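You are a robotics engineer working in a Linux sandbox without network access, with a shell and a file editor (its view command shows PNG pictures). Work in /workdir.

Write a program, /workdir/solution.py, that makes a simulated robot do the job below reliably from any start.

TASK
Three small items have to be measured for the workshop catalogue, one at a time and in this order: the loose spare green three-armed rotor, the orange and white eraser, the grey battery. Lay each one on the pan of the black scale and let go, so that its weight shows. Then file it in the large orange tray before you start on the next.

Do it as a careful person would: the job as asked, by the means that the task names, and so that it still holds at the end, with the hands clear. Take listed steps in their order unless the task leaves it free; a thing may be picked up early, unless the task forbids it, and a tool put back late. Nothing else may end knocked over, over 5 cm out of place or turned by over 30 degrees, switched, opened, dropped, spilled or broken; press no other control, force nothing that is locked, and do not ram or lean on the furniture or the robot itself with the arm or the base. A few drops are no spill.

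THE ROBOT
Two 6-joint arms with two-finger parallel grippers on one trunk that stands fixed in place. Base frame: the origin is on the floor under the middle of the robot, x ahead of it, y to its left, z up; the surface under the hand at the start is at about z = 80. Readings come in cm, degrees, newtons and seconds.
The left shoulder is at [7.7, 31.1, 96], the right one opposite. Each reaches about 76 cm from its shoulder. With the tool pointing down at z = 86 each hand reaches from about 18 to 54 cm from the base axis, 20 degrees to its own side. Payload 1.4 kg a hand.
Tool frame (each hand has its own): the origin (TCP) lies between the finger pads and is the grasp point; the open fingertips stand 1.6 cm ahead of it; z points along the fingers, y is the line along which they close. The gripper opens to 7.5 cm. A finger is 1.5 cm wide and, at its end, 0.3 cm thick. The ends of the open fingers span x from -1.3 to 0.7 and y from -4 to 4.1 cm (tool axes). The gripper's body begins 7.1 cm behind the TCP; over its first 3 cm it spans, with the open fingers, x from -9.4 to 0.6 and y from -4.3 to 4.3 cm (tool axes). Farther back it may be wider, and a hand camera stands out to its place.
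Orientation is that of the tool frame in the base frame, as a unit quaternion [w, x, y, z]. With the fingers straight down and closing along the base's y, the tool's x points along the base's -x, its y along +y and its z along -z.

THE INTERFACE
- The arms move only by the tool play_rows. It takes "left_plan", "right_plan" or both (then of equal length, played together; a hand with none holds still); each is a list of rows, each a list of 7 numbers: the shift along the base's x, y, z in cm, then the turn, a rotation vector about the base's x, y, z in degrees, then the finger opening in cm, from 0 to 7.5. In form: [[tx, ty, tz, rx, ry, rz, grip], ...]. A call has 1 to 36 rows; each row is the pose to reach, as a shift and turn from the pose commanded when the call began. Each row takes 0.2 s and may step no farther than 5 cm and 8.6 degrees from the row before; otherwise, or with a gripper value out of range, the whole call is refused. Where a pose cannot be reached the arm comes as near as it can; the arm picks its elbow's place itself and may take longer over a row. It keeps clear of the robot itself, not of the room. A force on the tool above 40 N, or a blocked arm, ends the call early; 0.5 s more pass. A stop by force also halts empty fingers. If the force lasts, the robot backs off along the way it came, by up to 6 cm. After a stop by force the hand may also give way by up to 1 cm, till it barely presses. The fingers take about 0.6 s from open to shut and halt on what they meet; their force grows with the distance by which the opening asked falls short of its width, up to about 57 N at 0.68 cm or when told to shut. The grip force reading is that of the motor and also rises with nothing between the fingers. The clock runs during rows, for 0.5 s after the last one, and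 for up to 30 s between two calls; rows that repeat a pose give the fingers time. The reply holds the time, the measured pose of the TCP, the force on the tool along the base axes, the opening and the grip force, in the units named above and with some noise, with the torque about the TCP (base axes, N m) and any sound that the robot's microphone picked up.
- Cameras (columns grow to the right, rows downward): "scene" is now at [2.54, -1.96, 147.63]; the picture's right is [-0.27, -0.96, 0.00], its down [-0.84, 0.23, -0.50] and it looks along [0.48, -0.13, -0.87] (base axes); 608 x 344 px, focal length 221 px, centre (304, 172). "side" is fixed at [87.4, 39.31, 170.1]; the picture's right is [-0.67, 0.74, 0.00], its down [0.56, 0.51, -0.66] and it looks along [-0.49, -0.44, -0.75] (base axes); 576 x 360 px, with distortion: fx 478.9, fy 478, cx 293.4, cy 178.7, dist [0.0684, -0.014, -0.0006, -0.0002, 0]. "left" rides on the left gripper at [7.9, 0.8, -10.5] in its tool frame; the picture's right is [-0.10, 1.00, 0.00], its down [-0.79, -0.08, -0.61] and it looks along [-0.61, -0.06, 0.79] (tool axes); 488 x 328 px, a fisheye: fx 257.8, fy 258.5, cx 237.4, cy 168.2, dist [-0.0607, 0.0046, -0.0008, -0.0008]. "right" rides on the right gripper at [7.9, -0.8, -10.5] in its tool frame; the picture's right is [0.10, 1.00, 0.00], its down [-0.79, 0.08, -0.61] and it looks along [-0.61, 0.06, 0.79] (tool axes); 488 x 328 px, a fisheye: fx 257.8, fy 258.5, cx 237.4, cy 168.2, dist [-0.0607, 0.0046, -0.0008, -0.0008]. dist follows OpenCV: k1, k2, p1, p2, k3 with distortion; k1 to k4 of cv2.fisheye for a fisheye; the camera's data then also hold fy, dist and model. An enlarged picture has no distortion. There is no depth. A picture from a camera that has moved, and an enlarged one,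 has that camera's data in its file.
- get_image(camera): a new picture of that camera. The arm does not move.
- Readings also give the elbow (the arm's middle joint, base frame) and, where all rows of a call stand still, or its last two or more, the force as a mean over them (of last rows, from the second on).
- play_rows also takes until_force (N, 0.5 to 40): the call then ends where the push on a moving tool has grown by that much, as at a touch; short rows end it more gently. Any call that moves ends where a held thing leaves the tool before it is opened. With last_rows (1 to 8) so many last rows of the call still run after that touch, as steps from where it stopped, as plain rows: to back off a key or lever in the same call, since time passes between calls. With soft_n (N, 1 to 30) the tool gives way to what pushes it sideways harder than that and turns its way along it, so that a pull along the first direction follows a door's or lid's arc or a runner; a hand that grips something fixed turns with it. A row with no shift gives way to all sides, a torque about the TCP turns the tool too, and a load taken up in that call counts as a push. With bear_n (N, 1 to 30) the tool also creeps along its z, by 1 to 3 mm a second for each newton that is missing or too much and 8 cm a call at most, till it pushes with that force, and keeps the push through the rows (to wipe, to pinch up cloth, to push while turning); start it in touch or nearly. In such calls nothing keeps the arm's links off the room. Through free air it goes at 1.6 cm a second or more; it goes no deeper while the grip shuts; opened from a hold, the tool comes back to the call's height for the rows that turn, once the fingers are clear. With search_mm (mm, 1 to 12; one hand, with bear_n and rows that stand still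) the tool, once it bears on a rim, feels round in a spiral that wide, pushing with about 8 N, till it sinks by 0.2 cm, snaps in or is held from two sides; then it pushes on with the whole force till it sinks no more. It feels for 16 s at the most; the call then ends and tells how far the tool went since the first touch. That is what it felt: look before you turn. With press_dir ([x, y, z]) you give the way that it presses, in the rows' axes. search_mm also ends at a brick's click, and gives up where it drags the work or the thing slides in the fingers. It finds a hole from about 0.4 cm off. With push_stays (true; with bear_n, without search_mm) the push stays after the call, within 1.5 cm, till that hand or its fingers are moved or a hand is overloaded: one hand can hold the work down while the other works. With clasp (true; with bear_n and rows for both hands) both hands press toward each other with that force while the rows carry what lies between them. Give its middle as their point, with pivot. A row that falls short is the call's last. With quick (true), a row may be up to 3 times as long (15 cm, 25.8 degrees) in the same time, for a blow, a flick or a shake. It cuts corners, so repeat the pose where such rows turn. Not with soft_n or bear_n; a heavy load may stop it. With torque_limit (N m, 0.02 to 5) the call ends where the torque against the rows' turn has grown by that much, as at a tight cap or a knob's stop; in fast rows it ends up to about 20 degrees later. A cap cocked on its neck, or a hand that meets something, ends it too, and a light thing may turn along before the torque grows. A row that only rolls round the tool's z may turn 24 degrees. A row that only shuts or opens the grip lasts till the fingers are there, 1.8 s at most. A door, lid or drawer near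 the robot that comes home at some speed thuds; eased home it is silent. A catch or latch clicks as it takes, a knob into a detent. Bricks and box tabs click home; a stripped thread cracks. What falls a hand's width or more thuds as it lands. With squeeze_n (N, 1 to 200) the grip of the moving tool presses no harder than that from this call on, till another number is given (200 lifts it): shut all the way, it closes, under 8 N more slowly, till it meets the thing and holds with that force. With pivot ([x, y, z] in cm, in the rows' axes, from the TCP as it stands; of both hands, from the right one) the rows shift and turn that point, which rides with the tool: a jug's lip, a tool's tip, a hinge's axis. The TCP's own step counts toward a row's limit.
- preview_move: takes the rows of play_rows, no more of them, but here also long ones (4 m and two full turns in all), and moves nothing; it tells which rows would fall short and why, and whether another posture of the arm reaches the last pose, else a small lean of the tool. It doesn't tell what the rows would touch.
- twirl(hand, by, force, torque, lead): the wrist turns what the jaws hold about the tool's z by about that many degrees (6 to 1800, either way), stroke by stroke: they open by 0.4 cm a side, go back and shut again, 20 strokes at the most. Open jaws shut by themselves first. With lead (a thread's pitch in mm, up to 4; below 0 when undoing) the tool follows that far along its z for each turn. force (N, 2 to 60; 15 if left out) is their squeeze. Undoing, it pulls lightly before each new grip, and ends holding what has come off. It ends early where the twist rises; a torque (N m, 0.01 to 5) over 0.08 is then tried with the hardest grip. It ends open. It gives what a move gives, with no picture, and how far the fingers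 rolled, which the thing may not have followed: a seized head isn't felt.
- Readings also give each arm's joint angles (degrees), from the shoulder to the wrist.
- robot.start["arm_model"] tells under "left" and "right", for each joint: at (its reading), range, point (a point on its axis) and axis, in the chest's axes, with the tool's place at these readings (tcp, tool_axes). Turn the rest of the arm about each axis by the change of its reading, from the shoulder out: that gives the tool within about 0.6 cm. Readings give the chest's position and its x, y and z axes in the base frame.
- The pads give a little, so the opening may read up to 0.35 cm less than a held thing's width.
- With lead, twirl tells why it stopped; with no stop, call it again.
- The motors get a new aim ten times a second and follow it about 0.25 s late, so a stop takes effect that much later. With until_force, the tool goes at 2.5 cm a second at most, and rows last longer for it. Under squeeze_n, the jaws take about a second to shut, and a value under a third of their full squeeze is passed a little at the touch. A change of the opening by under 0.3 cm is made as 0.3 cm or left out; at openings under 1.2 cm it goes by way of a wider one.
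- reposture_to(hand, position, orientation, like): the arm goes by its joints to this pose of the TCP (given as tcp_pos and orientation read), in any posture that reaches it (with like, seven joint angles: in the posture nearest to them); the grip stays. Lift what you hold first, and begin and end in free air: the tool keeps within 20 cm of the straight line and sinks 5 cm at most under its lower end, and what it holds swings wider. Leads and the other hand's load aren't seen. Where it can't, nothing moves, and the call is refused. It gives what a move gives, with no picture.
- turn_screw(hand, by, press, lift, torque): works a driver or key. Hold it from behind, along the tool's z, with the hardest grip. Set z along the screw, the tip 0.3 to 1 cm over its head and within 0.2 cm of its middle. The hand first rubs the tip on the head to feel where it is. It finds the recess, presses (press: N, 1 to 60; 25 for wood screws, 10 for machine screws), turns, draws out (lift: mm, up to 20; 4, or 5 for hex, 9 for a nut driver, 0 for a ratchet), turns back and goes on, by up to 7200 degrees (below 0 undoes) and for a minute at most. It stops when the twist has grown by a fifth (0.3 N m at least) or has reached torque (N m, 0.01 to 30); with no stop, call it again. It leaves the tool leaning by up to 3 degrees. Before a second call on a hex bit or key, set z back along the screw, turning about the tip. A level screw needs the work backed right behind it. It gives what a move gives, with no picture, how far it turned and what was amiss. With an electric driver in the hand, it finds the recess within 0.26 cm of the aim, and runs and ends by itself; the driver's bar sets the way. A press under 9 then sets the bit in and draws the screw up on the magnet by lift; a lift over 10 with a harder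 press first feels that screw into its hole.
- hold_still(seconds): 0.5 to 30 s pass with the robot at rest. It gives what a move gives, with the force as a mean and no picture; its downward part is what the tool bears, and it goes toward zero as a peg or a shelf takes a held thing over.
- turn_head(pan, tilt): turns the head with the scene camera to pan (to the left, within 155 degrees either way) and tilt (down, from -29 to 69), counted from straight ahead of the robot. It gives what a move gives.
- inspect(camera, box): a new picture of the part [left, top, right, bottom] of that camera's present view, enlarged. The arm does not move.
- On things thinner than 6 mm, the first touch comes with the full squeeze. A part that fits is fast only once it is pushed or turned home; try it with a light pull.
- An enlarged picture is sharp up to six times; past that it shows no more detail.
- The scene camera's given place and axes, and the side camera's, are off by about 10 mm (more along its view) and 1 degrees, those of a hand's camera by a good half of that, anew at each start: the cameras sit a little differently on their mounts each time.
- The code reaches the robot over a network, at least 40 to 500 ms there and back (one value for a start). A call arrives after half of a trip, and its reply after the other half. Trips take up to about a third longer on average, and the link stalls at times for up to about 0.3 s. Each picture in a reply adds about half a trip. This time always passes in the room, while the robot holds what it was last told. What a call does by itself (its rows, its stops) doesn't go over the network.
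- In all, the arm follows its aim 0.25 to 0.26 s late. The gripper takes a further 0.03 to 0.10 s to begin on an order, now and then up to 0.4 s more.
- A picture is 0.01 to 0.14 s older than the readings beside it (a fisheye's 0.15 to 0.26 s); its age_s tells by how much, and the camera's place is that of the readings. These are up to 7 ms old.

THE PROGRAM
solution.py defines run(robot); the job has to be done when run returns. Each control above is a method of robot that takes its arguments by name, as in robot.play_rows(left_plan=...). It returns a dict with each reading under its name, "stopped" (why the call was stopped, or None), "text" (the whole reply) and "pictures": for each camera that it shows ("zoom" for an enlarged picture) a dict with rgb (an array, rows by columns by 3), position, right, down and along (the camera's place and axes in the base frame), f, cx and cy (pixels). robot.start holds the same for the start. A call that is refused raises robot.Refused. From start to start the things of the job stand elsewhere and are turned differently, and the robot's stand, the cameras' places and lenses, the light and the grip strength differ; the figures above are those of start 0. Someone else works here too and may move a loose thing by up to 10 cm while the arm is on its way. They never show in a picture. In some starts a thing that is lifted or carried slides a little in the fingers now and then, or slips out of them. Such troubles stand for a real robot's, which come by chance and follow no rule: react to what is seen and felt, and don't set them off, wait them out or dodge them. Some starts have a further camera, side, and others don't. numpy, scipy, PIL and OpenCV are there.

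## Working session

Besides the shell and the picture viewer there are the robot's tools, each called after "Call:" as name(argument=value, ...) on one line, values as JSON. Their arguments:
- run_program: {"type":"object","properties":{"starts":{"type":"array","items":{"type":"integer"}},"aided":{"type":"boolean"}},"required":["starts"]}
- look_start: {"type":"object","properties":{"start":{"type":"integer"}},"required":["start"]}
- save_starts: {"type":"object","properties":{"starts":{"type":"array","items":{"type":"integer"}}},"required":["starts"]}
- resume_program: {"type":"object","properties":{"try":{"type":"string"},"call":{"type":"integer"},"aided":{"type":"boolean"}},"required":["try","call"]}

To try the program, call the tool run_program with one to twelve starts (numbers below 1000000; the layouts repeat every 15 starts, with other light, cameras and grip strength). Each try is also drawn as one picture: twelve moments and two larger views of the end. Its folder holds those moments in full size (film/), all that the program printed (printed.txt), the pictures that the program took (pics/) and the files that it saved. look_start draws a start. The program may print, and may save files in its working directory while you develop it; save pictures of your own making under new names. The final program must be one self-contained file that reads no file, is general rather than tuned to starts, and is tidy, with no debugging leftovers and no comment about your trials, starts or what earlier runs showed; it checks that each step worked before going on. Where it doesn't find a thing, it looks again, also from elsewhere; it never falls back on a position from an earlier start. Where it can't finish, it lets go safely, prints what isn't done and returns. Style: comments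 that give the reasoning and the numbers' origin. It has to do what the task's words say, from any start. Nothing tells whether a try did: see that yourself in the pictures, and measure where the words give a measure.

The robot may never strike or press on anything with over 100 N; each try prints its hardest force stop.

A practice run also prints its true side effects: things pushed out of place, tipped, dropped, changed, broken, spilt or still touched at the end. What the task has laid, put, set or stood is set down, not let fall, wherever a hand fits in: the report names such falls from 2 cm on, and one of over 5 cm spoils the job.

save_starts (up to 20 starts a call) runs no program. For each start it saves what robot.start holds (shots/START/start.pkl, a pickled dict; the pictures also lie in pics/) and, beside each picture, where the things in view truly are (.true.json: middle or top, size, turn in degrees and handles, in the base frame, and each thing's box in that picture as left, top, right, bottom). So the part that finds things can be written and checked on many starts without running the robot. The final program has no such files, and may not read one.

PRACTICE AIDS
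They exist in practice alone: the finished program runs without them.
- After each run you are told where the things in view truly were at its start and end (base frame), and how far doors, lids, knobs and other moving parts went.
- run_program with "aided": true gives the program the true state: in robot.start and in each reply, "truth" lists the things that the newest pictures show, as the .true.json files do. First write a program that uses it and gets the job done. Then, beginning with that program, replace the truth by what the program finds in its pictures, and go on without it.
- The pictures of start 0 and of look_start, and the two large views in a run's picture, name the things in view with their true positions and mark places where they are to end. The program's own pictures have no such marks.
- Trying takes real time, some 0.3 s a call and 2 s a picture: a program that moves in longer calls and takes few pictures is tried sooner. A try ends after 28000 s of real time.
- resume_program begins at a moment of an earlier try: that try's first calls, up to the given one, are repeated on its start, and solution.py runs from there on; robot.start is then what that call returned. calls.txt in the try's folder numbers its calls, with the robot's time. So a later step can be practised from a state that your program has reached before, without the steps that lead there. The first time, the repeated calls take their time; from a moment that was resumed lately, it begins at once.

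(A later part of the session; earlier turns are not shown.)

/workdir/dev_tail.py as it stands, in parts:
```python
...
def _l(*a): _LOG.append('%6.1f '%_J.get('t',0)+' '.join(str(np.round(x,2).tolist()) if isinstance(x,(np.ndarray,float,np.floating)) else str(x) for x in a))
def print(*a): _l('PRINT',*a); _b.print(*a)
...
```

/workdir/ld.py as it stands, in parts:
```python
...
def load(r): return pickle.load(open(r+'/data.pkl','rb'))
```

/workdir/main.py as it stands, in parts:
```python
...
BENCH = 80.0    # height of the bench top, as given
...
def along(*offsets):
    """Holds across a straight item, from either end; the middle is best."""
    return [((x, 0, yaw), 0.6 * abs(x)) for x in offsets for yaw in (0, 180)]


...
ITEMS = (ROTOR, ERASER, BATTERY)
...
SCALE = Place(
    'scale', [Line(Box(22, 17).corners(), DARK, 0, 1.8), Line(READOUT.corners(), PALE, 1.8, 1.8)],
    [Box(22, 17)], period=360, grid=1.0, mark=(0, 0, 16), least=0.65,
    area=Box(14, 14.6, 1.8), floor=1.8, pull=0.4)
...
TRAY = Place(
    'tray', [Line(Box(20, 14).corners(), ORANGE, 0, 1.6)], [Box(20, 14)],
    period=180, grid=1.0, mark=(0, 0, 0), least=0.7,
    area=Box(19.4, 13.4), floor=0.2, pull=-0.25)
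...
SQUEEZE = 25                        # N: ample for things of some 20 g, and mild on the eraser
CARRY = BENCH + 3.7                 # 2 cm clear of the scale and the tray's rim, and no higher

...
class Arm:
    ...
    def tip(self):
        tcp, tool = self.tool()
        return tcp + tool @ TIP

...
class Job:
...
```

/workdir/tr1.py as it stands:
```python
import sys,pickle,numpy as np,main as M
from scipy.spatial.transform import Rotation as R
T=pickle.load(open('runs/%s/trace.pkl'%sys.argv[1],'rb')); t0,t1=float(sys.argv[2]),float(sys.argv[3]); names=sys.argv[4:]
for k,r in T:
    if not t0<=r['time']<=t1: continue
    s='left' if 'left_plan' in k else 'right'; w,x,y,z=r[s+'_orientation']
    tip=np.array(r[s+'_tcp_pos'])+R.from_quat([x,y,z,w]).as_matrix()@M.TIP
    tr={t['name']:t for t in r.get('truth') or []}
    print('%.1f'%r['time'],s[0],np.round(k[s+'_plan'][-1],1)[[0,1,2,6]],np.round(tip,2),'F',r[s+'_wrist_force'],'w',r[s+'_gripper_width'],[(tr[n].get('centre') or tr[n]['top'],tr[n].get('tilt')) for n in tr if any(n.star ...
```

Call:
run_program(starts=[31,32,37,40,43,44], aided=true)

```text
start 31: the program ran to its end; ended at 562 s after 355 calls; force stops 0; side effects: none; picture: runs/010_start31/film.png
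truly, at the start (base frame, cm): spare printed rotor without magnets middle [50.5, 24.5, 80.5], turned -8.0 degrees; bench scale pan top [47.3, -6.0, 81.8], turned -90.0 degrees; orange block tray top [50.0, -28.5, 80.2], turned 159.0 degrees; eraser middle [53.3, 12.5, 80.6], turned 143.0 degrees; grey battery middle [35.9, 14.3, 80.5], turned 79.0 degrees; bench scale tare button middle [36.9, -11.5, 81.9], slid to -0.0 (shut 0.0, open 0.2); bench scale middle [45.5, -6.0, 80.9], turned -90.0 degrees; orange block tray middle [50.0, -28.5, 80.8], turned 159.0 degrees; pencil middle [57.8, 49.5, 80.4], turned -85.0 degrees; medium rail middle [70.0, -16.0, 81.8], turned -90.0 degrees; green lever middle [70.0, -25.0, 85.8], turned to -0.0 degrees (shut 0.0, open 360.0); start tile middle [70.0, -7.0, 82.5], turned -90.0 degrees; riser block middle [70.0, -7.0, 80.6], turned -150.0 degrees; wooden ball dish middle [65.5, 6.0, 81.1], turned -90.0 degrees; ball lift middle [70.0, -25.1, 85.6], turned -90.0 degrees
truly, at the end (base frame, cm): spare printed rotor without magnets middle [45.3, -25.6, 80.7], turned -63.0 degrees; bench scale pan top [47.3, -6.0, 81.8], turned -90.0 degrees; orange block tray top [50.0, -28.5, 80.2], turned 159.0 degrees; eraser middle [52.8, -30.7, 80.8], turned 177.0 degrees; grey battery middle [52.0, -26.4, 80.7], turned 12.0 degrees; pencil middle [57.8, 49.5, 80.4], turned -85.0 degrees; orange block tray middle [50.0, -28.5, 80.8], turned 159.0 degrees; bench scale tare button middle [36.9, -11.5, 81.9], slid to -0.0 (shut 0.0, open 0.2)
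truly, parts that move: bench scale tare button slides from 0 (shut) to 2 (open) mm: -0 at the start, -0 to -0 on the way, -0 at the end; green lever turns from 0 (shut) to 360 (open) degrees: -0 at the start, -0 to -0 on the way, -0 at the end; test key slides from 0 (shut) to 3 (open) mm: -0 at the start, -0 to -0 on the way, -0 at the end; teal release key slides from 0 (shut) to 5 (open) mm: -0 at the start, -0 to -0 on the way, -0 at the end; yellow release key slides from 0 (shut) to 5 (open) mm: -0 at the start, -0 to -0 on the way, -0 at the end
Looking again: the right arm stopped: the held thing left the tool (simulated).
Looking again: the left arm stopped: the held thing left the tool (simulated).
Looking again: the right arm stopped: the held thing left the tool (simulated).
Looking again: the right arm stopped: the held thing left the tool (simulated).
All three items are weighed and filed.

start 32: the program ran to its end; ended at 528 s after 370 calls; force stops 0; side effects: none; picture: runs/010_start32/film.png
truly, at the start (base frame, cm): spare printed rotor without magnets middle [41.9, 16.7, 80.5], turned -21.0 degrees; bench scale pan top [37.3, -10.7, 81.8], turned -90.0 degrees; orange block tray top [36.4, -45.3, 80.2], turned -64.0 degrees; eraser middle [32.2, 6.3, 80.6], turned -81.0 degrees; grey battery middle [24.7, 13.8, 80.5], turned 83.0 degrees; bench scale tare button middle [26.9, -16.2, 81.9], slid to -0.0 (shut 0.0, open 0.2); bench scale middle [35.5, -10.7, 80.9], turned -90.0 degrees; pencil middle [47.8, 44.5, 80.4], turned -85.0 degrees; green lever middle [60.0, -30.0, 85.8], turned to -0.0 degrees (shut 0.0, open 360.0); yellow release key middle [58.6, -11.1, 83.8], slid to -0.0 (shut 0.0, open 0.5); medium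 rail middle [60.0, -21.0, 81.8], turned -90.0 degrees; orange block tray middle [36.4, -45.3, 80.8], turned -64.0 degrees; ball lift middle [60.0, -30.1, 85.6], turned -90.0 degrees; start tile middle [60.0, -12.0, 82.5], turned -90.0 degrees; riser block middle [60.0, -12.0, 80.6], turned -150.0 degrees; red wire middle [59.3, -35.0, 81.4]
truly, at the end (base frame, cm): spare printed rotor without magnets middle [33.1, -41.1, 80.7], turned -150.0 degrees; bench scale pan top [37.3, -10.7, 81.8], turned -90.0 degrees; orange block tray top [36.4, -45.3, 80.2], turned -64.0 degrees; eraser middle [38.6, -48.0, 80.8], turned 151.0 degrees; grey battery middle [36.9, -42.3, 80.7], turned -15.0 degrees; orange block tray middle [36.4, -45.3, 80.8], turned -64.0 degrees; pencil middle [47.8, 44.5, 80.4], turned -85.0 degrees; catch tile middle [60.0, -54.0, 88.6], turned -90.0 degrees; riser block middle [60.0, -54.0, 87.6], turned -30.0 degrees; riser block middle [60.0, -54.0, 86.6], turned -90.0 degrees; riser block middle [60.0, -54.0, 85.6], turned -90.0 degrees; long rail middle [60.0, -42.0, 89.1], turned -90.0 degrees; riser block middle [60.0, -54.0, 84.6], turned -90.0 degrees; riser block middle [60.0, -54.0, 83.6], turned -30.0 degrees; riser block middle [60.0, -54.0, 82.6], turned -30.0 degrees; riser block middle [60.0, -54.0, 81.6], turned 90.0 degrees
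truly, parts that move: bench scale tare button slides from 0 (shut) to 2 (open) mm: -0 at the start, -0 to -0 on the way, -0 at the end; green lever turns from 0 (shut) to 360 (open) degrees: -0 at the start, -0 to -0 on the way, -0 at the end; yellow release key slides from 0 (shut) to 5 (open) mm: -0 at the start, -0 to -0 on the way, -0 at the end; test key slides from 0 (shut) to 3 (open) mm: -0 at the start, -0 to -0 on the way, -0 at the end
Looking again: the right arm stopped: the held thing left the tool (simulated).
Looking again: the eraser is not where it was expected.
Looking again: the right arm stopped: the held thing left the tool (simulated).
Looking again: the right arm stopped: stopped in row 1 (right hand): the held thing left the tool; the commanded pose is now the measured one.
All three items are weighed and filed.

start 37: the program ran to its end; ended at 490 s after 394 calls; force stops 0; side effects: none; picture: runs/010_start37/film.png
truly, at the start (base frame, cm): spare printed rotor without magnets middle [53.2, 18.5, 80.5], turned -49.0 degrees; bench scale pan top [47.3, 1.8, 81.8], turned -90.0 degrees; orange block tray top [54.9, -23.8, 80.2], turned 2.0 degrees; eraser middle [42.3, 15.5, 80.6], turned -53.0 degrees; grey battery middle [34.9, 17.9, 80.5], turned 0.0 degrees; bench scale tare button middle [36.9, -3.7, 81.9], slid to -0.0 (shut 0.0, open 0.2); bench scale middle [45.5, 1.8, 80.9], turned -90.0 degrees; orange battery middle [62.7, 29.1, 80.7], turned -86.0 degrees; yellow battery tray middle [64.5, 26.8, 80.5], turned -84.0 degrees; orange block tray middle [54.9, -23.8, 80.8], turned 2.0 degrees; wooden ball dish middle [65.5, 13.8, 81.1], turned -90.0 degrees; orange battery middle [65.8, 29.1,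 80.7], turned -98.0 degrees; yellow release key middle [68.6, -1.1, 83.8], slid to -0.0 (shut 0.0, open 0.5); pencil middle [57.8, 54.5, 80.4], turned -85.0 degrees
truly, at the end (base frame, cm): spare printed rotor without magnets middle [51.1, -23.6, 80.7], turned -108.0 degrees; bench scale pan top [47.3, 1.8, 81.8], turned -90.0 degrees; orange block tray top [54.4, -23.5, 80.2], turned -2.0 degrees; eraser middle [55.0, -19.4, 80.8], turned -11.0 degrees; grey battery middle [57.6, -25.5, 80.7], turned 1.0 degrees; pencil middle [57.8, 54.5, 80.4], turned -85.0 degrees; orange block tray middle [54.4, -23.5, 80.8], turned -2.0 degrees
truly, parts that move: bench scale tare button slides from 0 (shut) to 2 (open) mm: -0 at the start, -0 to -0 on the way, -0 at the end; yellow release key slides from 0 (shut) to 5 (open) mm: -0 at the start, -0 to -0 on the way, -0 at the end; red release key slides from 0 (shut) to 5 (open) mm: -0 at the start, -0 to -0 on the way, -0 at the end; test key slides from 0 (shut) to 3 (open) mm: -0 at the start, -0 to -0 on the way, -0 at the end; green lever turns from 0 (shut) to 360 (open) degrees: -0 at the start, -0 to -0 on the way, -0 at the end; teal release key slides from 0 (shut) to 5 (open) mm: -0 at the start, -0 to -0 on the way, -0 at the end
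Looking again: the right arm stopped: the held thing left the tool (simulated).
Looking again: the right arm stopped: the held thing left the tool (simulated).
Looking again: the right arm stopped: the held thing left the tool (simulated).
Looking again: the right arm stopped: the held thing left the tool (simulated).
All three items are weighed and filed.

start 40: the program ran to its end; ended at 559 s after 444 calls; force stops 0; side effects: none; picture: runs/010_start40/film.png
truly, at the start (base frame, cm): spare printed rotor without magnets middle [49.7, 27.2, 80.5], turned -68.0 degrees; bench scale pan top [42.3, 4.7, 81.8], turned -90.0 degrees; orange block tray top [48.5, -30.2, 80.2], turned -102.0 degrees; eraser middle [34.3, 20.0, 80.6], turned -102.0 degrees; grey battery middle [35.2, 36.5, 80.5], turned -96.0 degrees; bench scale tare button middle [31.9, -0.8, 81.9], slid to -0.0 (shut 0.0, open 0.2); bench scale middle [40.5, 4.7, 80.9], turned -90.0 degrees; orange block tray middle [48.5, -30.2, 80.8], turned -102.0 degrees; orange battery middle [57.7, 32.0, 80.7], turned -86.0 degrees; green ball middle [58.8, 17.7, 81.1], turned -90.0 degrees; yellow battery tray middle [59.5, 29.7, 80.5], turned -84.0 degrees; blue ball middle [59.3, 15.2, 81.1], turned -90.0 degrees; yellow release key middle [63.6, -6.1, 83.8], slid to -0.0 (shut 0.0, open 0.5); orange battery middle [60.8, 32.0, 80.7], turned -98.0 degrees; wooden ball dish middle [60.5, 16.7, 81.1], turned -90.0 degrees; silver ball middle [61.4, 18.1, 81.1], turned -90.0 degrees
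truly, at the end (base frame, cm): spare printed rotor without magnets middle [46.2, -32.4, 80.7], turned 167.0 degrees; bench scale pan top [42.3, 4.7, 81.8], turned -90.0 degrees; orange block tray top [48.6, -30.2, 80.2], turned -102.0 degrees; eraser middle [48.0, -24.9, 80.8], turned -12.0 degrees; grey battery middle [50.1, -28.9, 80.7], turned -179.0 degrees; pencil middle [52.8, 49.5, 80.4], turned -85.0 degrees; orange block tray middle [48.6, -30.2, 80.8], turned -102.0 degrees; catch tile middle [65.0, -49.0, 88.6], turned -90.0 degrees; riser block middle [65.0, -49.0, 87.6], turned -30.0 degrees; riser block middle [65.0, -49.0, 86.6], turned -90.0 degrees; riser block middle [65.0, -49.0, 85.6], turned -90.0 degrees; riser block middle [65.0, -49.0, 84.6], turned -90.0 degrees; orange battery middle [57.7, 32.0, 80.7], turned -86.0 degrees; riser block middle [65.0, -49.0, 83.6], turned -30.0 degrees; riser block middle [65.0, -49.0, 82.6], turned -30.0 degrees; long rail middle [65.0, -37.0, 89.1], turned -90.0 degrees
truly, parts that move: bench scale tare button slides from 0 (shut) to 2 (open) mm: -0 at the start, -0 to -0 on the way, -0 at the end; yellow release key slides from 0 (shut) to 5 (open) mm: -0 at the start, -0 to -0 on the way, -0 at the end; red release key slides from 0 (shut) to 5 (open) mm: -0 at the start, -0 to -0 on the way, -0 at the end; test key slides from 0 (shut) to 3 (open) mm: -0 at the start, -0 to -0 on the way, -0 at the end; tester bay contact spring slides from 0 (shut) to 2 (open) mm: -0 at the start, -0 to -0 on the way, -0 at the end; green lever turns from 0 (shut) to 360 (open) degrees: -0 at the start, -0 to -0 on the way, -0 at the end
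Looking again: the left arm stopped: the held thing left the tool (simulated).
Looking again: the rotor is not where it was expected.
Looking again: the right arm stopped: the held thing left the tool (simulated).
Looking again: the right arm stopped: the held thing left the tool (simulated).
Looking again: the left arm stopped: the held thing left the tool (simulated).
All three items are weighed and filed.

start 43: the program ran to its end; ended at 424 s after 314 calls; force stops 0; side effects: none; picture: runs/010_start43/film.png
truly, at the start (base frame, cm): spare printed rotor without magnets middle [47.2, 20.2, 80.5], turned 97.0 degrees; bench scale pan top [39.5, 0.0, 81.8], turned -90.0 degrees; orange block tray top [44.5, -27.9, 80.2], turned 92.0 degrees; eraser middle [34.6, 14.8, 80.6], turned -123.0 degrees; grey battery middle [33.2, 25.7, 80.5], turned -54.0 degrees; bench scale tare button middle [29.1, -5.5, 81.9], slid to -0.0 (shut 0.0, open 0.2); bench scale middle [37.7, 0.0, 80.9], turned -90.0 degrees; orange battery middle [54.8, 27.3, 80.7], turned -86.0 degrees; green ball middle [56.0, 13.0, 81.1], turned -90.0 degrees; yellow battery tray middle [56.7, 25.0, 80.5], turned -84.0 degrees; blue ball middle [56.5, 10.5, 81.1], turned -90.0 degrees; orange battery middle [58.0, 27.3, 80.7], turned -98.0 degrees; wooden ball dish middle [57.7, 12.0, 81.1], turned -90.0 degrees; silver ball middle [58.6, 13.4, 81.1], turned -90.0 degrees; red ball middle [59.1, 10.7, 81.1], turned -90.0 degrees; orange block tray middle [44.5, -27.9, 80.8], turned 92.0 degrees
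truly, at the end (base frame, cm): spare printed rotor without magnets middle [44.8, -23.9, 80.7], turned 0.0 degrees; bench scale pan top [39.5, 0.0, 81.8], turned -90.0 degrees; orange block tray top [44.5, -27.9, 80.2], turned 92.0 degrees; eraser middle [45.0, -32.6, 80.8], turned -180.0 degrees; grey battery middle [42.1, -27.6, 80.7], turned 1.0 degrees; pencil middle [52.8, 49.5, 80.4], turned -85.0 degrees; orange block tray middle [44.5, -27.9, 80.8], turned 92.0 degrees; catch tile middle [65.0, -49.0, 88.6], turned -90.0 degrees; riser block middle [65.0, -49.0, 87.6], turned -30.0 degrees; riser block middle [65.0, -49.0, 86.6], turned -90.0 degrees; riser block middle [65.0, -49.0, 85.6], turned -90.0 degrees; red release key middle [63.2, -62.1, 83.3], slid to -0.0 (shut 0.0, open 0.5); riser block middle [65.0, -49.0, 84.6], turned -90.0 degrees; orange battery middle [54.8, 27.3, 80.7], turned -86.0 degrees; riser block middle [65.0, -49.0, 83.6], turned -30.0 degrees; riser block middle [65.0, -49.0, 82.6], turned -30.0 degrees
truly, parts that move: bench scale tare button slides from 0 (shut) to 2 (open) mm: -0 at the start, -0 to -0 on the way, -0 at the end; yellow release key slides from 0 (shut) to 5 (open) mm: -0 at the start, -0 to -0 on the way, -0 at the end; red release key slides from 0 (shut) to 5 (open) mm: -0 at the start, -0 to -0 on the way, -0 at the end; tester bay contact spring slides from 0 (shut) to 2 (open) mm: -0 at the start, -0 to -0 on the way, -0 at the end; green lever turns from 0 (shut) to 360 (open) degrees: -0 at the start, -0 to -0 on the way, -0 at the end; test key slides from 0 (shut) to 3 (open) mm: -0 at the start, -0 to -0 on the way, -0 at the end
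Looking again: the left arm stopped: the held thing left the tool (simulated).
All three items are weighed and filed.

start 44: the program ran to its end; ended at 660 s after 397 calls; force stops 0; side effects: none; picture: runs/010_start44/film.png
truly, at the start (base frame, cm): spare printed rotor without magnets middle [45.5, 18.4, 80.5], turned -158.0 degrees; bench scale pan top [47.3, 0.7, 81.8], turned -90.0 degrees; orange block tray top [48.5, -17.6, 80.2], turned -172.0 degrees; eraser middle [37.8, 16.6, 80.6], turned -83.0 degrees; grey battery middle [35.2, 26.9, 80.5], turned 109.0 degrees; bench scale tare button middle [36.9, -4.8, 81.9], slid to -0.0 (shut 0.0, open 0.2); bench scale middle [45.5, 0.7, 80.9], turned -90.0 degrees; orange block tray middle [48.5, -17.6, 80.8], turned -172.0 degrees; orange battery middle [62.6, 28.0, 80.7], turned -86.0 degrees; yellow battery tray middle [64.5, 25.7, 80.5], turned -84.0 degrees; wooden ball dish middle [65.5, 12.7, 81.1], turned -90.0 degrees; orange battery middle [65.8, 28.0, 80.7], turned -98.0 degrees
truly, at the end (base frame, cm): spare printed rotor without magnets middle [51.1, -18.7, 80.7], turned 18.0 degrees; bench scale pan top [47.3, 0.7, 81.8], turned -90.0 degrees; orange block tray top [48.2, -16.7, 80.2], turned -170.0 degrees; eraser middle [43.5, -17.0, 80.8], turned 16.0 degrees; grey battery middle [48.4, -14.1, 80.7], turned -162.0 degrees; pencil middle [57.8, 54.5, 80.4], turned -85.0 degrees
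truly, parts that move: bench scale tare button slides from 0 (shut) to 2 (open) mm: -0 at the start, -0 to -0 on the way, -0 at the end; red release key slides from 0 (shut) to 5 (open) mm: -0 at the start, -0 to -0 on the way, -0 at the end; test key slides from 0 (shut) to 3 (open) mm: -0 at the start, -0 to -0 on the way, -0 at the end; green lever turns from 0 (shut) to 360 (open) degrees: -0 at the start, -0 to -0 on the way, -0 at the end; yellow release key slides from 0 (shut) to 5 (open) mm: -0 at the start, -0 to -0 on the way, -0 at the end
Looking again: the rotor is gone from under the hand.
Looking again: the right arm stopped: the held thing left the tool (simulated).
Looking again: the left arm stopped: the held thing left the tool (simulated).
Looking again: the right arm stopped: the held thing left the tool (simulated).
Looking again: the left arm stopped: the held thing left the tool (simulated).
All three items are weighed and filed.
```

```bash
cd /workdir && for s in 31 32 37 40 43 44; do echo "== $s"; grep -h "SLIP\|PLAN\|PRINT" runs/010_start$s/log.txt | cut -c1-175 | grep -v simulated | sed 's/spot.*local/local/'; done
```

```text
== 31
  24.9 PLAN 0.7s rotor scale cost 1.18 left lean 15 hold [-1.0, 1.73, 300.0] margin 1.4 local [0.8, 0.0, 15.82]
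  93.0 PLAN 0.4s rotor tray cost 0.47 right lean 15 hold [-1.0, -1.73, 420.0] margin 1.4 local [-4.0, 1.0, 141.3]
 136.0 SLIP at [45.33, -10.46, 85.7] [('rotor', [45.4, -7.7, 82.3, -52.0, 0.0]), ('eraser', [53.3, 12.5, 80.6, 143.0, 0.0]), ('battery', [35.9, 14.3, 80.5, 79.0, 0.0])]
 142.8 PLAN 0.4s rotor tray cost 0.55 right lean 15 hold [2.0, 0.0, 0.0] margin 1.4 local [4.0, -1.0, -158.79]
 211.3 PLAN 0.8s eraser scale cost 3.12 left lean 22 hold [0.0, 0.0, 180.0] margin 1.4 local [0.8, -0.0, -179.1]
 254.9 SLIP at [50.29, 8.26, 85.84] [('rotor', [45.3, -25.6, 80.7, -63.0, 0.0]), ('eraser', [50.7, 7.8, 80.6, 153.0, 0.0]), ('battery', [35.9, 14.3, 80.5, 79.0, 0.0])]
 261.2 PLAN 0.8s eraser scale cost 2.93 left lean 22 hold [0.9, 0.0, 180.0] margin 1.4 local [1.8, 0.0, -179.42]
 320.9 PLAN 0.8s eraser tray cost 1.36 right lean 15 hold [0.0, 0.0, 180.0] margin 1.4 local [-4.0, 1.0, 21.4]
 363.3 SLIP at [47.21, -11.49, 85.89] [('rotor', [45.3, -25.6, 80.7, -63.0, 0.0]), ('eraser', [47.7, -11.4, 82.4, 178.0, 0.0]), ('battery', [35.9, 14.3, 80.5, 79.0, 0.0])]
 369.4 PLAN 0.8s eraser tray cost 1.24 right lean 15 hold [0.9, 0.0, 180.0] margin 1.4 local [-4.0, 1.0, 21.48]
 437.4 PLAN 0.4s battery scale cost 2.88 right lean 22 hold [-0.9, 0.0, 0.0] margin 1.4 local [1.8, -0.0, 0.84]
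 483.0 SLIP at [42.71, -0.93, 85.53] [('rotor', [45.3, -25.6, 80.7, -63.0, 0.0]), ('eraser', [52.8, -30.7, 80.8, 177.0, 0.0]), ('battery', [43.3, -0.6, 82.3, 19.0, 3.0])]
 488.4 PLAN 0.8s battery tray cost 1.03 right lean 15 hold [0.0, 0.0, 0.0] margin 1.4 local [-2.0, -3.0, -143.49]
 560.6 PRINT All three items are weighed and filed.
== 32
  21.8 PLAN 0.3s rotor scale cost 0.5 left lean 15 hold [-1.0, 1.73, 300.0] margin 1.4 local [1.8, -0.0, 15.3]
  82.0 PLAN 0.4s rotor tray cost 0.42 right lean 15 hold [2.0, 0.0, 0.0] margin 1.4 local [-4.0, -1.0, -145.35]
 118.8 SLIP at [38.24, -12.97, 85.98] [('rotor', [36.1, -13.2, 82.3, -52.0, 0.0]), ('eraser', [32.2, 6.3, 80.6, -81.0, 0.0]), ('battery', [24.7, 13.8, 80.5, 83.0, 0.0])]
 123.2 PLAN 0.4s rotor tray cost 0.72 right lean 15 hold [-1.0, -1.73, 420.0] margin 1.4 local [4.0, 1.0, 154.58]
 182.8 PLAN 0.4s eraser scale cost 0.89 right lean 15 hold [0.0, 0.0, 180.0] margin 1.4 local [1.8, 0.0, -179.59]
 200.1 PRINT Looking again: the eraser is not where it was expected.
 208.1 PLAN 0.7s eraser scale cost 1.2 right lean 15 hold [0.0, 0.0, 180.0] margin 1.4 local [1.8, -0.0, -179.64]
 270.3 PLAN 0.5s eraser tray cost 0.94 right lean 15 hold [0.0, 0.0, 180.0] margin 1.4 local [-4.0, -1.0, 34.68]
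 309.0 SLIP at [36.49, -26.92, 85.75] [('rotor', [33.1, -41.1, 80.7, -150.0, 0.0]), ('eraser', [36.8, -27.1, 80.6, 167.0, 0.0]), ('battery', [24.7, 13.8, 80.5, 83.0, 0.0])]
 312.8 PLAN 0.5s eraser tray cost 0.99 right lean 15 hold [-0.9, 0.0, 180.0] margin 1.4 local [-4.0, -1.0, 34.76]
 344.2 PRINT Looking again: the right arm stopped: stopped in row 1 (right hand): the held thing left the tool; the commanded pose is now the measured one.
 349.3 PLAN 0.8s eraser tray cost 1.48 right lean 15 hold [0.9, 0.0, 180.0] margin 1.4 local [-4.0, -1.0, 34.7]
 405.8 PLAN 0.3s battery scale cost 0.84 right lean 15 hold [0.0, 0.0, 0.0] margin 1.4 local [1.8, 0.0, 0.31]
 467.4 PLAN 0.4s battery tray cost 0.77 right lean 15 hold [0.0, 0.0, 0.0] margin 1.4 local [2.0, -2.0, -130.48]
 527.0 PRINT All three items are weighed and filed.
== 37
  22.5 PLAN 0.4s rotor scale cost 1.12 left lean 15 hold [-1.0, 1.73, 300.0] margin 1.4 local [1.8, -0.0, 29.82]
  81.0 PLAN 0.4s rotor tray cost 1.9 right lean 22 hold [2.0, 0.0, 0.0] margin 1.4 local [-5.0, -1.0, -2.64]
 131.1 SLIP at [48.66, -3.78, 85.63] [('rotor', [46.5, -4.8, 82.3, -36.0, 0.0]), ('eraser', [42.3, 15.5, 80.6, -53.0, 0.0]), ('battery', [34.9, 17.9, 80.5, 0.0, 0.0])]
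 136.8 PLAN 0.4s rotor tray cost 1.4 right lean 15 hold [-1.0, -1.73, 420.0] margin 1.4 local [-3.0, -1.0, -47.46]
 211.4 PLAN 0.7s eraser scale cost 1.24 left lean 15 hold [0.0, 0.0, 0.0] margin 1.4 local [1.8, 0.0, -0.17]
 262.7 PLAN 0.9s eraser tray cost 3.47 right lean 22 hold [-0.9, 0.0, 0.0] margin 1.4 local [4.0, -2.0, -2.59]
 300.4 SLIP at [51.76, -10.58, 86.01] [('rotor', [51.6, -24.0, 80.7, -104.0, 0.0]), ('eraser', [52.2, -11.2, 80.6, 10.0, 0.0]), ('battery', [34.9, 17.9, 80.5, 0.0, 0.0])]
 305.9 PLAN 0.9s eraser tray cost 2.39 right lean 15 hold [0.0, 0.0, 0.0] margin 1.4 local [2.0, 0.0, -17.6]
 340.4 SLIP at [55.15, -19.36, 86.68] [('rotor', [51.6, -24.0, 80.7, -104.0, 0.0]), ('eraser', [55.3, -19.5, 80.8, -8.0, 0.0]), ('battery', [34.9, 17.9, 80.5, 0.0, 0.0])]
 344.5 PLAN 0.3s battery scale cost 1.17 left lean 15 hold [0.0, 0.0, 0.0] margin 1.4 local [1.8, -0.0, -0.2]
 396.9 PLAN 0.4s battery tray cost 3.33 right lean 22 hold [-0.9, 0.0, 0.0] margin 1.4 local [5.0, -2.0, -2.48]
 430.9 SLIP at [54.8, -16.46, 86.74] [('rotor', [51.6, -24.0, 80.7, -104.0, 0.0]), ('eraser', [55.3, -19.5, 80.8, -8.0, 0.0]), ('battery', [55.3, -16.9, 82.1, 1.0, 1.0])]
 435.9 PLAN 0.4s battery tray cost 12.56 right lean 22 hold [0.9, 0.0, 0.0] margin 0.7 local [4.0, -2.0, -2.53]
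 489.5 PRINT All three items are weighed and filed.
== 40
  22.4 PLAN 0.3s rotor scale cost 0.39 left lean 15 hold [-1.0, -1.73, 240.0] margin 1.4 local [1.8, -0.0, 88.46]
  54.4 SLIP at [49.0, 19.14, 85.91] [('rotor', [46.8, 20.1, 80.5, -75.0, 0.0]), ('eraser', [34.3, 20.0, 80.6, -102.0, 0.0]), ('battery', [35.2, 36.5, 80.5, -96.0, 0.0])]
  59.5 PLAN 0.4s rotor scale cost 0.65 left lean 15 hold [-1.0, -1.73, 240.0] margin 1.4 local [1.8, 0.0, 88.45]
 112.3 PLAN 0.4s rotor tray cost 0.68 right lean 15 hold [-1.0, 1.73, 300.0] margin 1.4 local [-4.0, -1.0, -19.48]
 125.2 PRINT Looking again: the rotor is not where it was expected.
 129.3 PLAN 0.4s rotor tray cost 1.09 right lean 15 hold [-1.0, 1.73, 300.0] margin 1.4 local [-4.0, -1.0, -19.36]
 180.2 SLIP at [40.59, -0.61, 86.46] [('rotor', [43.0, -0.1, 82.3, -93.0, 0.0]), ('eraser', [34.3, 20.0, 80.6, -102.0, 0.0]), ('battery', [35.2, 36.5, 80.5, -96.0, 0.0])]
 185.2 PLAN 0.3s rotor tray cost 1.36 right lean 15 hold [2.0, 0.0, 0.0] margin 1.4 local [-4.0, 2.0, -94.64]
 239.8 PLAN 0.6s eraser scale cost 1.27 left lean 15 hold [0.0, 0.0, 0.0] margin 1.4 local [1.8, 0.0, -1.59]
 296.3 PLAN 0.8s eraser tray cost 1.82 right lean 22 hold [0.0, 0.0, 0.0] margin 1.4 local [5.0, 1.0, -64.8]
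 352.7 SLIP at [46.37, -16.16, 86.54] [('rotor', [46.0, -32.4, 80.7, 167.0, 0.0]), ('eraser', [46.8, -16.7, 80.6, 14.0, 0.0]), ('battery', [35.2, 36.5, 80.5, -96.0, 0.0])]
 357.6 PLAN 0.5s eraser tray cost 1.4 right lean 15 hold [1.8, 0.0, 0.0] margin 1.4 local [5.0, 1.0, -94.94]
 408.1 PLAN 0.3s battery scale cost 1.21 left lean 15 hold [0.0, 0.0, 0.0] margin 1.4 local [1.8, 0.0, -1.46]
 439.9 SLIP at [35.34, 32.9, 85.79] [('rotor', [46.0, -32.4, 80.7, 167.0, 0.0]), ('eraser', [47.9, -24.9, 80.8, -12.0, 0.0]), ('battery', [35.6, 33.0, 80.5, -104.0, 24.0])]
 444.6 PLAN 0.3s battery scale cost 1.58 left lean 15 hold [0.0, 0.0, 0.0] margin 1.4 local [1.8, -0.0, -1.55]
 498.9 PLAN 0.5s battery tray cost 2.19 right lean 22 hold [0.0, 0.0, 0.0] margin 1.4 local [1.0, -2.0, -79.48]
 558.3 PRINT All three items are weighed and filed.
== 43
  22.8 PLAN 0.3s rotor scale cost 0.13 left lean 15 hold [-1.0, 1.73, 300.0] margin 1.4 local [1.8, 0.0, 15.3]
  79.0 PLAN 1.1s rotor tray cost 0.63 right lean 15 hold [-1.0, -1.73, 420.0] margin 1.4 local [4.0, -2.0, -151.8]
 138.8 PLAN 0.7s eraser scale cost 1.41 left lean 15 hold [0.0, 0.0, 180.0] margin 1.4 local [1.8, -0.0, -179.83]
 203.5 PLAN 1.8s eraser tray cost 0.55 right lean 15 hold [0.0, 0.0, 180.0] margin 1.4 local [-5.0, -1.0, 88.16]
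 265.2 PLAN 0.3s battery scale cost 0.96 left lean 15 hold [0.0, 0.0, 180.0] margin 1.4 local [1.8, -0.0, -179.73]
 301.8 SLIP at [36.24, 12.45, 85.66] [('rotor', [44.8, -23.9, 80.7, 0.0, 0.0]), ('eraser', [45.1, -32.6, 80.8, -180.0, 0.0]), ('battery', [36.4, 12.5, 80.5, -27.0, 2.0])]
 307.2 PLAN 0.3s battery scale cost 0.86 left lean 15 hold [0.0, 0.0, 180.0] margin 1.4 local [1.8, 0.0, -179.62]
 363.9 PLAN 1.3s battery tray cost 0.52 right lean 15 hold [0.0, 0.0, 0.0] margin 1.4 local [-0.0, 2.0, -91.94]
 423.6 PRINT All three items are weighed and filed.
== 44
  27.3 PLAN 0.3s rotor scale cost 0.65 left lean 15 hold [-1.0, 1.73, 300.0] margin 1.4 local [1.8, 0.0, 29.13]
  44.0 PRINT Looking again: the rotor is gone from under the hand.
  51.0 PLAN 0.3s rotor scale cost 1.18 left lean 15 hold [-1.0, -1.73, 420.0] margin 1.4 local [1.8, 0.0, -90.71]
 117.9 PLAN 1.3s rotor tray cost 1.46 right lean 15 hold [-1.0, -1.73, 420.0] margin 1.4 local [4.0, -1.0, -53.32]
 165.8 SLIP at [49.38, -15.52, 85.85] [('rotor', [51.0, -13.6, 81.2, 33.0, 16.0]), ('eraser', [37.8, 16.6, 80.6, -83.0, 0.0]), ('battery', [35.2, 26.9, 80.5, 109.0, 0.0])]
 172.2 PLAN 0.4s rotor tray cost 0.83 right lean 15 hold [-1.0, 1.73, 300.0] margin 1.4 local [4.0, -1.0, 66.71]
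 240.1 PLAN 0.7s eraser scale cost 1.61 left lean 15 hold [0.0, 0.0, 0.0] margin 1.4 local [1.8, -0.0, -0.74]
 285.6 SLIP at [42.0, 9.39, 85.94] [('rotor', [51.1, -18.7, 80.7, 18.0, 0.0]), ('eraser', [43.2, 11.8, 80.6, -22.0, 0.0]), ('battery', [35.2, 26.9, 80.5, 109.0, 0.0])]
 291.9 PLAN 0.4s eraser scale cost 3.02 left lean 15 hold [-1.8, 0.0, 0.0] margin 1.0 local [1.8, -0.0, -0.81]
 355.3 PLAN 1.7s eraser tray cost 2.17 right lean 15 hold [-1.8, 0.0, 0.0] margin 1.4 local [-4.0, 2.0, 4.5]
 398.0 SLIP at [43.81, -4.24, 85.97] [('rotor', [51.1, -18.7, 80.7, 18.0, 0.0]), ('eraser', [45.9, -4.2, 82.4, 4.0, 0.0]), ('battery', [35.2, 26.9, 80.5, 109.0, 0.0])]
 403.2 PLAN 1.4s eraser tray cost 1.15 right lean 15 hold [0.0, 0.0, 0.0] margin 1.4 local [-4.0, 1.0, 4.52]
 474.8 PLAN 0.3s battery scale cost 1.69 left lean 15 hold [0.0, 0.0, 180.0] margin 1.4 local [1.8, 0.0, 179.57]
 516.4 SLIP at [37.88, 20.49, 85.81] [('rotor', [51.1, -18.7, 80.7, 18.0, 0.0]), ('eraser', [43.5, -17.0, 80.8, 16.0, 0.0]), ('battery', [37.8, 20.7, 80.5, 127.0, 22.0])]
 522.9 PLAN 0.3s battery scale cost 1.8 left lean 15 hold [0.0, 0.0, 180.0] margin 1.4 local [1.8, 0.0, 179.46]
 586.4 PLAN 1.4s battery tray cost 1.92 right lean 22 hold [0.0, 0.0, 0.0] margin 1.4 local [2.0, 3.0, 4.51]
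 658.5 PRINT All three items are weighed and filed.
```

```bash
cd /workdir && awk '$1>310 && $1<350' runs/010_start32/log.txt | cut -c1-170; python3 tr1.py 010_start32 330 348 eraser
```

```text
 312.8 search 7.0s call 214 {'scale': 1.11, 'tray': 1.18, 'rotor': 1.18, 'eraser': 1.12, 'battery': 1.18}
 312.8        rotor [32.88, -40.37, 30.58] vs known [-0.01, 0.01, 0.36] true [33.1, -41.1, 80.7, -150.0, 0.0]
 312.8        eraser [37.5, -26.18, 166.74] vs known [-0.38, -0.07, 0.16] true [36.8, -27.1, 80.6, 167.0, 0.0]
 312.8        battery [25.57, 15.12, 84.41] vs known [0.02, 0.03, 1.13] true [24.7, 13.8, 80.5, 83.0, 0.0]
 312.8 PLAN 0.5s eraser tray cost 0.99 right lean 15 hold [-0.9, 0.0, 180.0] margin 1.4 spot [39.43, -47.39, 150.0] local [-4.0, -1.0, 34.76]
 325.0    find eraser right #45 1.18 [36.95, -26.83, 167.13] d [0.35, 0.27, 0.4]
 328.0    find eraser right #46 1.18 [36.88, -26.91, 167.02] d [-0.06, -0.08, -0.11]
 338.4    landed [-0.07, -0.04, -0.21] z 0.24 elbow 124.3
 338.4    find eraser right #47 0.94 [36.98, -27.1, 166.68] d [0.1, -0.2, -0.35]
 341.5    grip 0.0 -> 2.13 z 80.24
 341.5    picked offset [-0.51, -0.92, 0.0] sag 0.24 tip [37.81, -27.05, 80.24] true [36.9, -27.0, 80.6, 168.0, 0.0]
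 344.2 PRINT Looking again: the right arm stopped: stopped in row 1 (right hand): the held thing left the tool; the commanded pose is now the measured one.
 349.3 search 7.2s call 239 {'scale': 1.1, 'tray': 1.18, 'rotor': 1.18, 'eraser': 1.04, 'battery': 1.18}
 349.3        rotor [32.89, -40.36, 30.71] vs known [0.0, 0.01, 0.13] true [33.1, -41.1, 80.7, -150.0, 0.0]
 349.3        eraser [37.13, -26.63, 124.16] vs known [0.14, -0.61, -43.16] true [36.6, -27.6, 80.6, 126.0, 0.0]
 349.3        battery [25.57, 15.12, 84.59] vs known [-0.0, -0.0, 0.17] true [24.7, 13.8, 80.5, 83.0, 0.0]
 349.3 PLAN 0.8s eraser tray cost 1.48 right lean 15 hold [0.9, 0.0, 180.0] margin 1.4 spot [39.43, -47.39, 150.0] local [-4.0, -1.0, 34.7]
330.6 r [ 0.  -0.1 -0.4  5. ] [ 37.84 -27.09  81.79] F [-0.1, -0.5, 2.7] w 5.02 [([36.8, -27.1, 80.6], 0)] 
331.7 r [ 0.  -0.  -0.4  5. ] [ 37.83 -27.08  81.38] F [-0.2, -0.2, 2.1] w 5.02 [([36.8, -27.1, 80.6], 0)] 
332.8 r [ 0.  -0.  -0.4  5. ] [ 37.82 -27.11  80.96] F [0.8, 0.4, 2.4] w 5.02 [([36.8, -27.1, 80.6], 0)] 
333.9 r [-0.   0.  -0.4  5. ] [ 37.86 -27.12  80.53] F [-0.8, -0.1, 1.3] w 5.02 [([36.8, -27.1, 80.6], 0)] 
335.0 r [-0.   0.  -0.4  5. ] [ 37.82 -27.09  80.24] F [-1.4, -1.0, 3.1] w 5.02 [([36.8, -27.1, 80.6], 0)] 
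336.1 r [ 0.  -0.  -0.4  5. ] [ 37.83 -27.1   80.21] F [-0.1, 0.0, 6.1] w 5.01 [([36.8, -27.1, 80.6], 0)] 
337.3 r [-0.   0.  -0.4  5. ] [ 37.83 -27.04  80.19] F [-0.9, 0.2, 10.8] w 5.01 [([36.8, -27.1, 80.6], 0)] 
338.4 r [0. 0. 1. 5.] [ 37.84 -27.09  80.24] F [0.9, -0.5, 1.5] w 5.01 [([36.8, -27.1, 80.6], 0)] 
341.5 r [0. 0. 0. 0.] [ 37.81 -27.05  80.24] F [-0.3, -0.6, 1.7] w 2.13 [([36.9, -27.0, 80.6], 0)] 
343.0 r [0.  0.  3.7 0. ] [ 37.28 -27.12  83.17] F [-0.6, -0.4, -3.1] w 2.21 [([36.4, -27.1, 82.2], 13)] 
344.2 r [0.  0.  0.8 0. ] [ 37.35 -27.14  83.34] F [0.2, 0.1, 0.4] w 0.0 [([36.6, -27.6, 80.6], 0)] stopped in row 1 (right hand): the held thing left the tool; the commanded pose is now the measured one
345.6 r [0.  0.  3.7 0. ] [ 37.06 -27.11  86.47] F [-0.3, -0.6, -3.5] w 0.0 [([36.6, -27.6, 80.6], 0)] 
346.8 r [0.  0.  0.5 0. ] [ 37.1  -27.15  86.99] F [-0.2, 0.0, -2.6] w 0.0 [([36.6, -27.6, 80.6], 0)] 
```

```bash
cd /workdir && python3 tr2.py 010; cat > tr3.py <<'E'
# motion of the held item relative to the hand
import sys,glob,pickle,numpy as np,main as M
from scipy.spatial.transform import Rotation as R
N={'spare printed rotor without magnets':.5,'eraser':.6,'grey battery':.5}
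for f in sorted(sum([glob.glob('runs/%s_*/trace.pkl'%a) for a in sys.argv[1:]],[])):
    T=pickle.load(open(f,'rb')); prev=None
    for k,r in T:
        s='left' if 'left_plan' in k else 'right'; row=np.array(k[s+'_plan'][-1])
        if row[6]==0 and r[s+'_gripper_width']>.3:
            w,x,y,z=r[s+'_orientation']; tip=np.array(r[s+'_tcp_pos'])+R.from_quat([x,y,z,w]).as_matrix()@M.TIP
            c=[(np.linalg.norm(np.array(t['centre'])-tip),t) for t in r.get('truth') or [] if t['name'] in N]
            if not c: continue
            d,t=min(c,key=lambda a:a[0])
            if d>6: continue
            cur=(t['centre'][2]-tip[2],t.get('tilt',0) if 'batt' not in t['name'] else 0,r[s+'_gripper_width'])
            if prev and (abs(cur[0]-prev[0])>.45 or abs(cur[1]-prev[1])>6 or abs(cur[2]-prev[2])>.09): print(f.split('/')[1],r['time'],t['name'][:8],np.round(prev,2),'->',np.round(cur,2),'row',row[:3].round(1))
            prev=cur
        else: prev=None
E
python3 tr3.py 007 008 009 010
```

```text
010_start31 3.4-4.6 3.9-3.9 3.6-4.0 4.0-4.0 3.2-5.0 4.0-4.0 3.7-4.6 3.8-4.2 3.7-4.4
010_start32 3.3-4.5 4.1-4.1 3.8-4.1 3.9-4.3 3.9-4.1 3.6-4.1 4.0-4.1 3.9-4.3
010_start37 4.0-4.1 3.1-3.1 3.4-3.6 3.8-4.6 2.8-3.4 4.7-4.7 3.7-4.3 3.1-4.2 5.0-6.3
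010_start40 4.1-4.1 3.9-4.4 3.6-3.6 3.7-4.5 3.5-4.2 3.5-3.9 4.1-4.1 4.1-4.1 3.5-4.2 3.0-4.5
010_start43 3.7-4.0 3.8-4.2 3.5-4.5 4.0-4.5 3.9-4.0 3.7-4.6 3.9-4.4
010_start44 3.4-4.4 3.8-3.9 4.6-4.6 3.9-4.2 3.5-4.6 3.9-3.9 3.7-4.4 4.0-4.0 3.3-4.5 4.0-4.1
010_start32 343.0 eraser [0.36 0.   2.13] -> [-0.97 13.    2.21] row [0.  0.  3.7]
```

```bash
cd /workdir && python3 - <<'E'
s=open('main.py').read()
def rep(a,b,n=1):
    global s
    assert s.count(a)==n,(s.count(a),a)
    s=s.replace(a,b)
rep("CARRY = BENCH + 3.7 ","CARRY = BENCH + 4.0 ")
rep("0.6 * abs(x)","0.9 * abs(x)")
open('main.py','w').write(s)
E
ls shots/*/pics | grep -c side; for i in $(seq 0 19); do ls shots/$i/pics | grep -q side && echo -n "$i "; done
cat > blind_tail.py <<'E'

# ======== development: the head camera misses things now and then
_B=dict(n=0,rng=np.random.default_rng(1))
_sv=Job.survey
def _sv2(s):
    _B['attempt']=0
    need=[SCALE,TRAY]+[i for i in ITEMS if i not in s.filed][:1]*5
    if 'seeded' not in _B: _B['seeded']=1; _B['rng']=np.random.default_rng(int(abs(s.robot.start['right_tcp_pos'][0]*1000)))
    _B['blind']=need[_B['rng'].integers(len(need))] if _B['rng'].random()<.55 else None
    _B['upto']=2+(_B['rng'].random()<.5)
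    return _sv(s)
Job.survey=_sv2
_se0=Job.search
def _se2(s,views,doubt):
    r=_se0(s,views,doubt); _B['attempt']+=1
    cam=views[0][0]._d['cam']
    if cam!='scene': _l('   SECONDARY',cam,'#',[[id(d) for d in _DATA].index(id(v._d)) for v,_ in views],{t.name:np.round(p,1).tolist() for t,p in r.items()})
    if _B['blind'] and (cam=='scene' or cam=='side' and _B['upto']>2):
        if r.pop(_B['blind'],None) is not None: _l('   BLIND',_B['blind'].name)
    return r
Job.search=_se2
E
cat main.py dev_tail.py blind_tail.py > solution.py && python3 -c "import solution"
```

```text
60
0 1 2 3 4 5 6 7 8 9 10 11 12 13 14 15 16 17 18 19 
```

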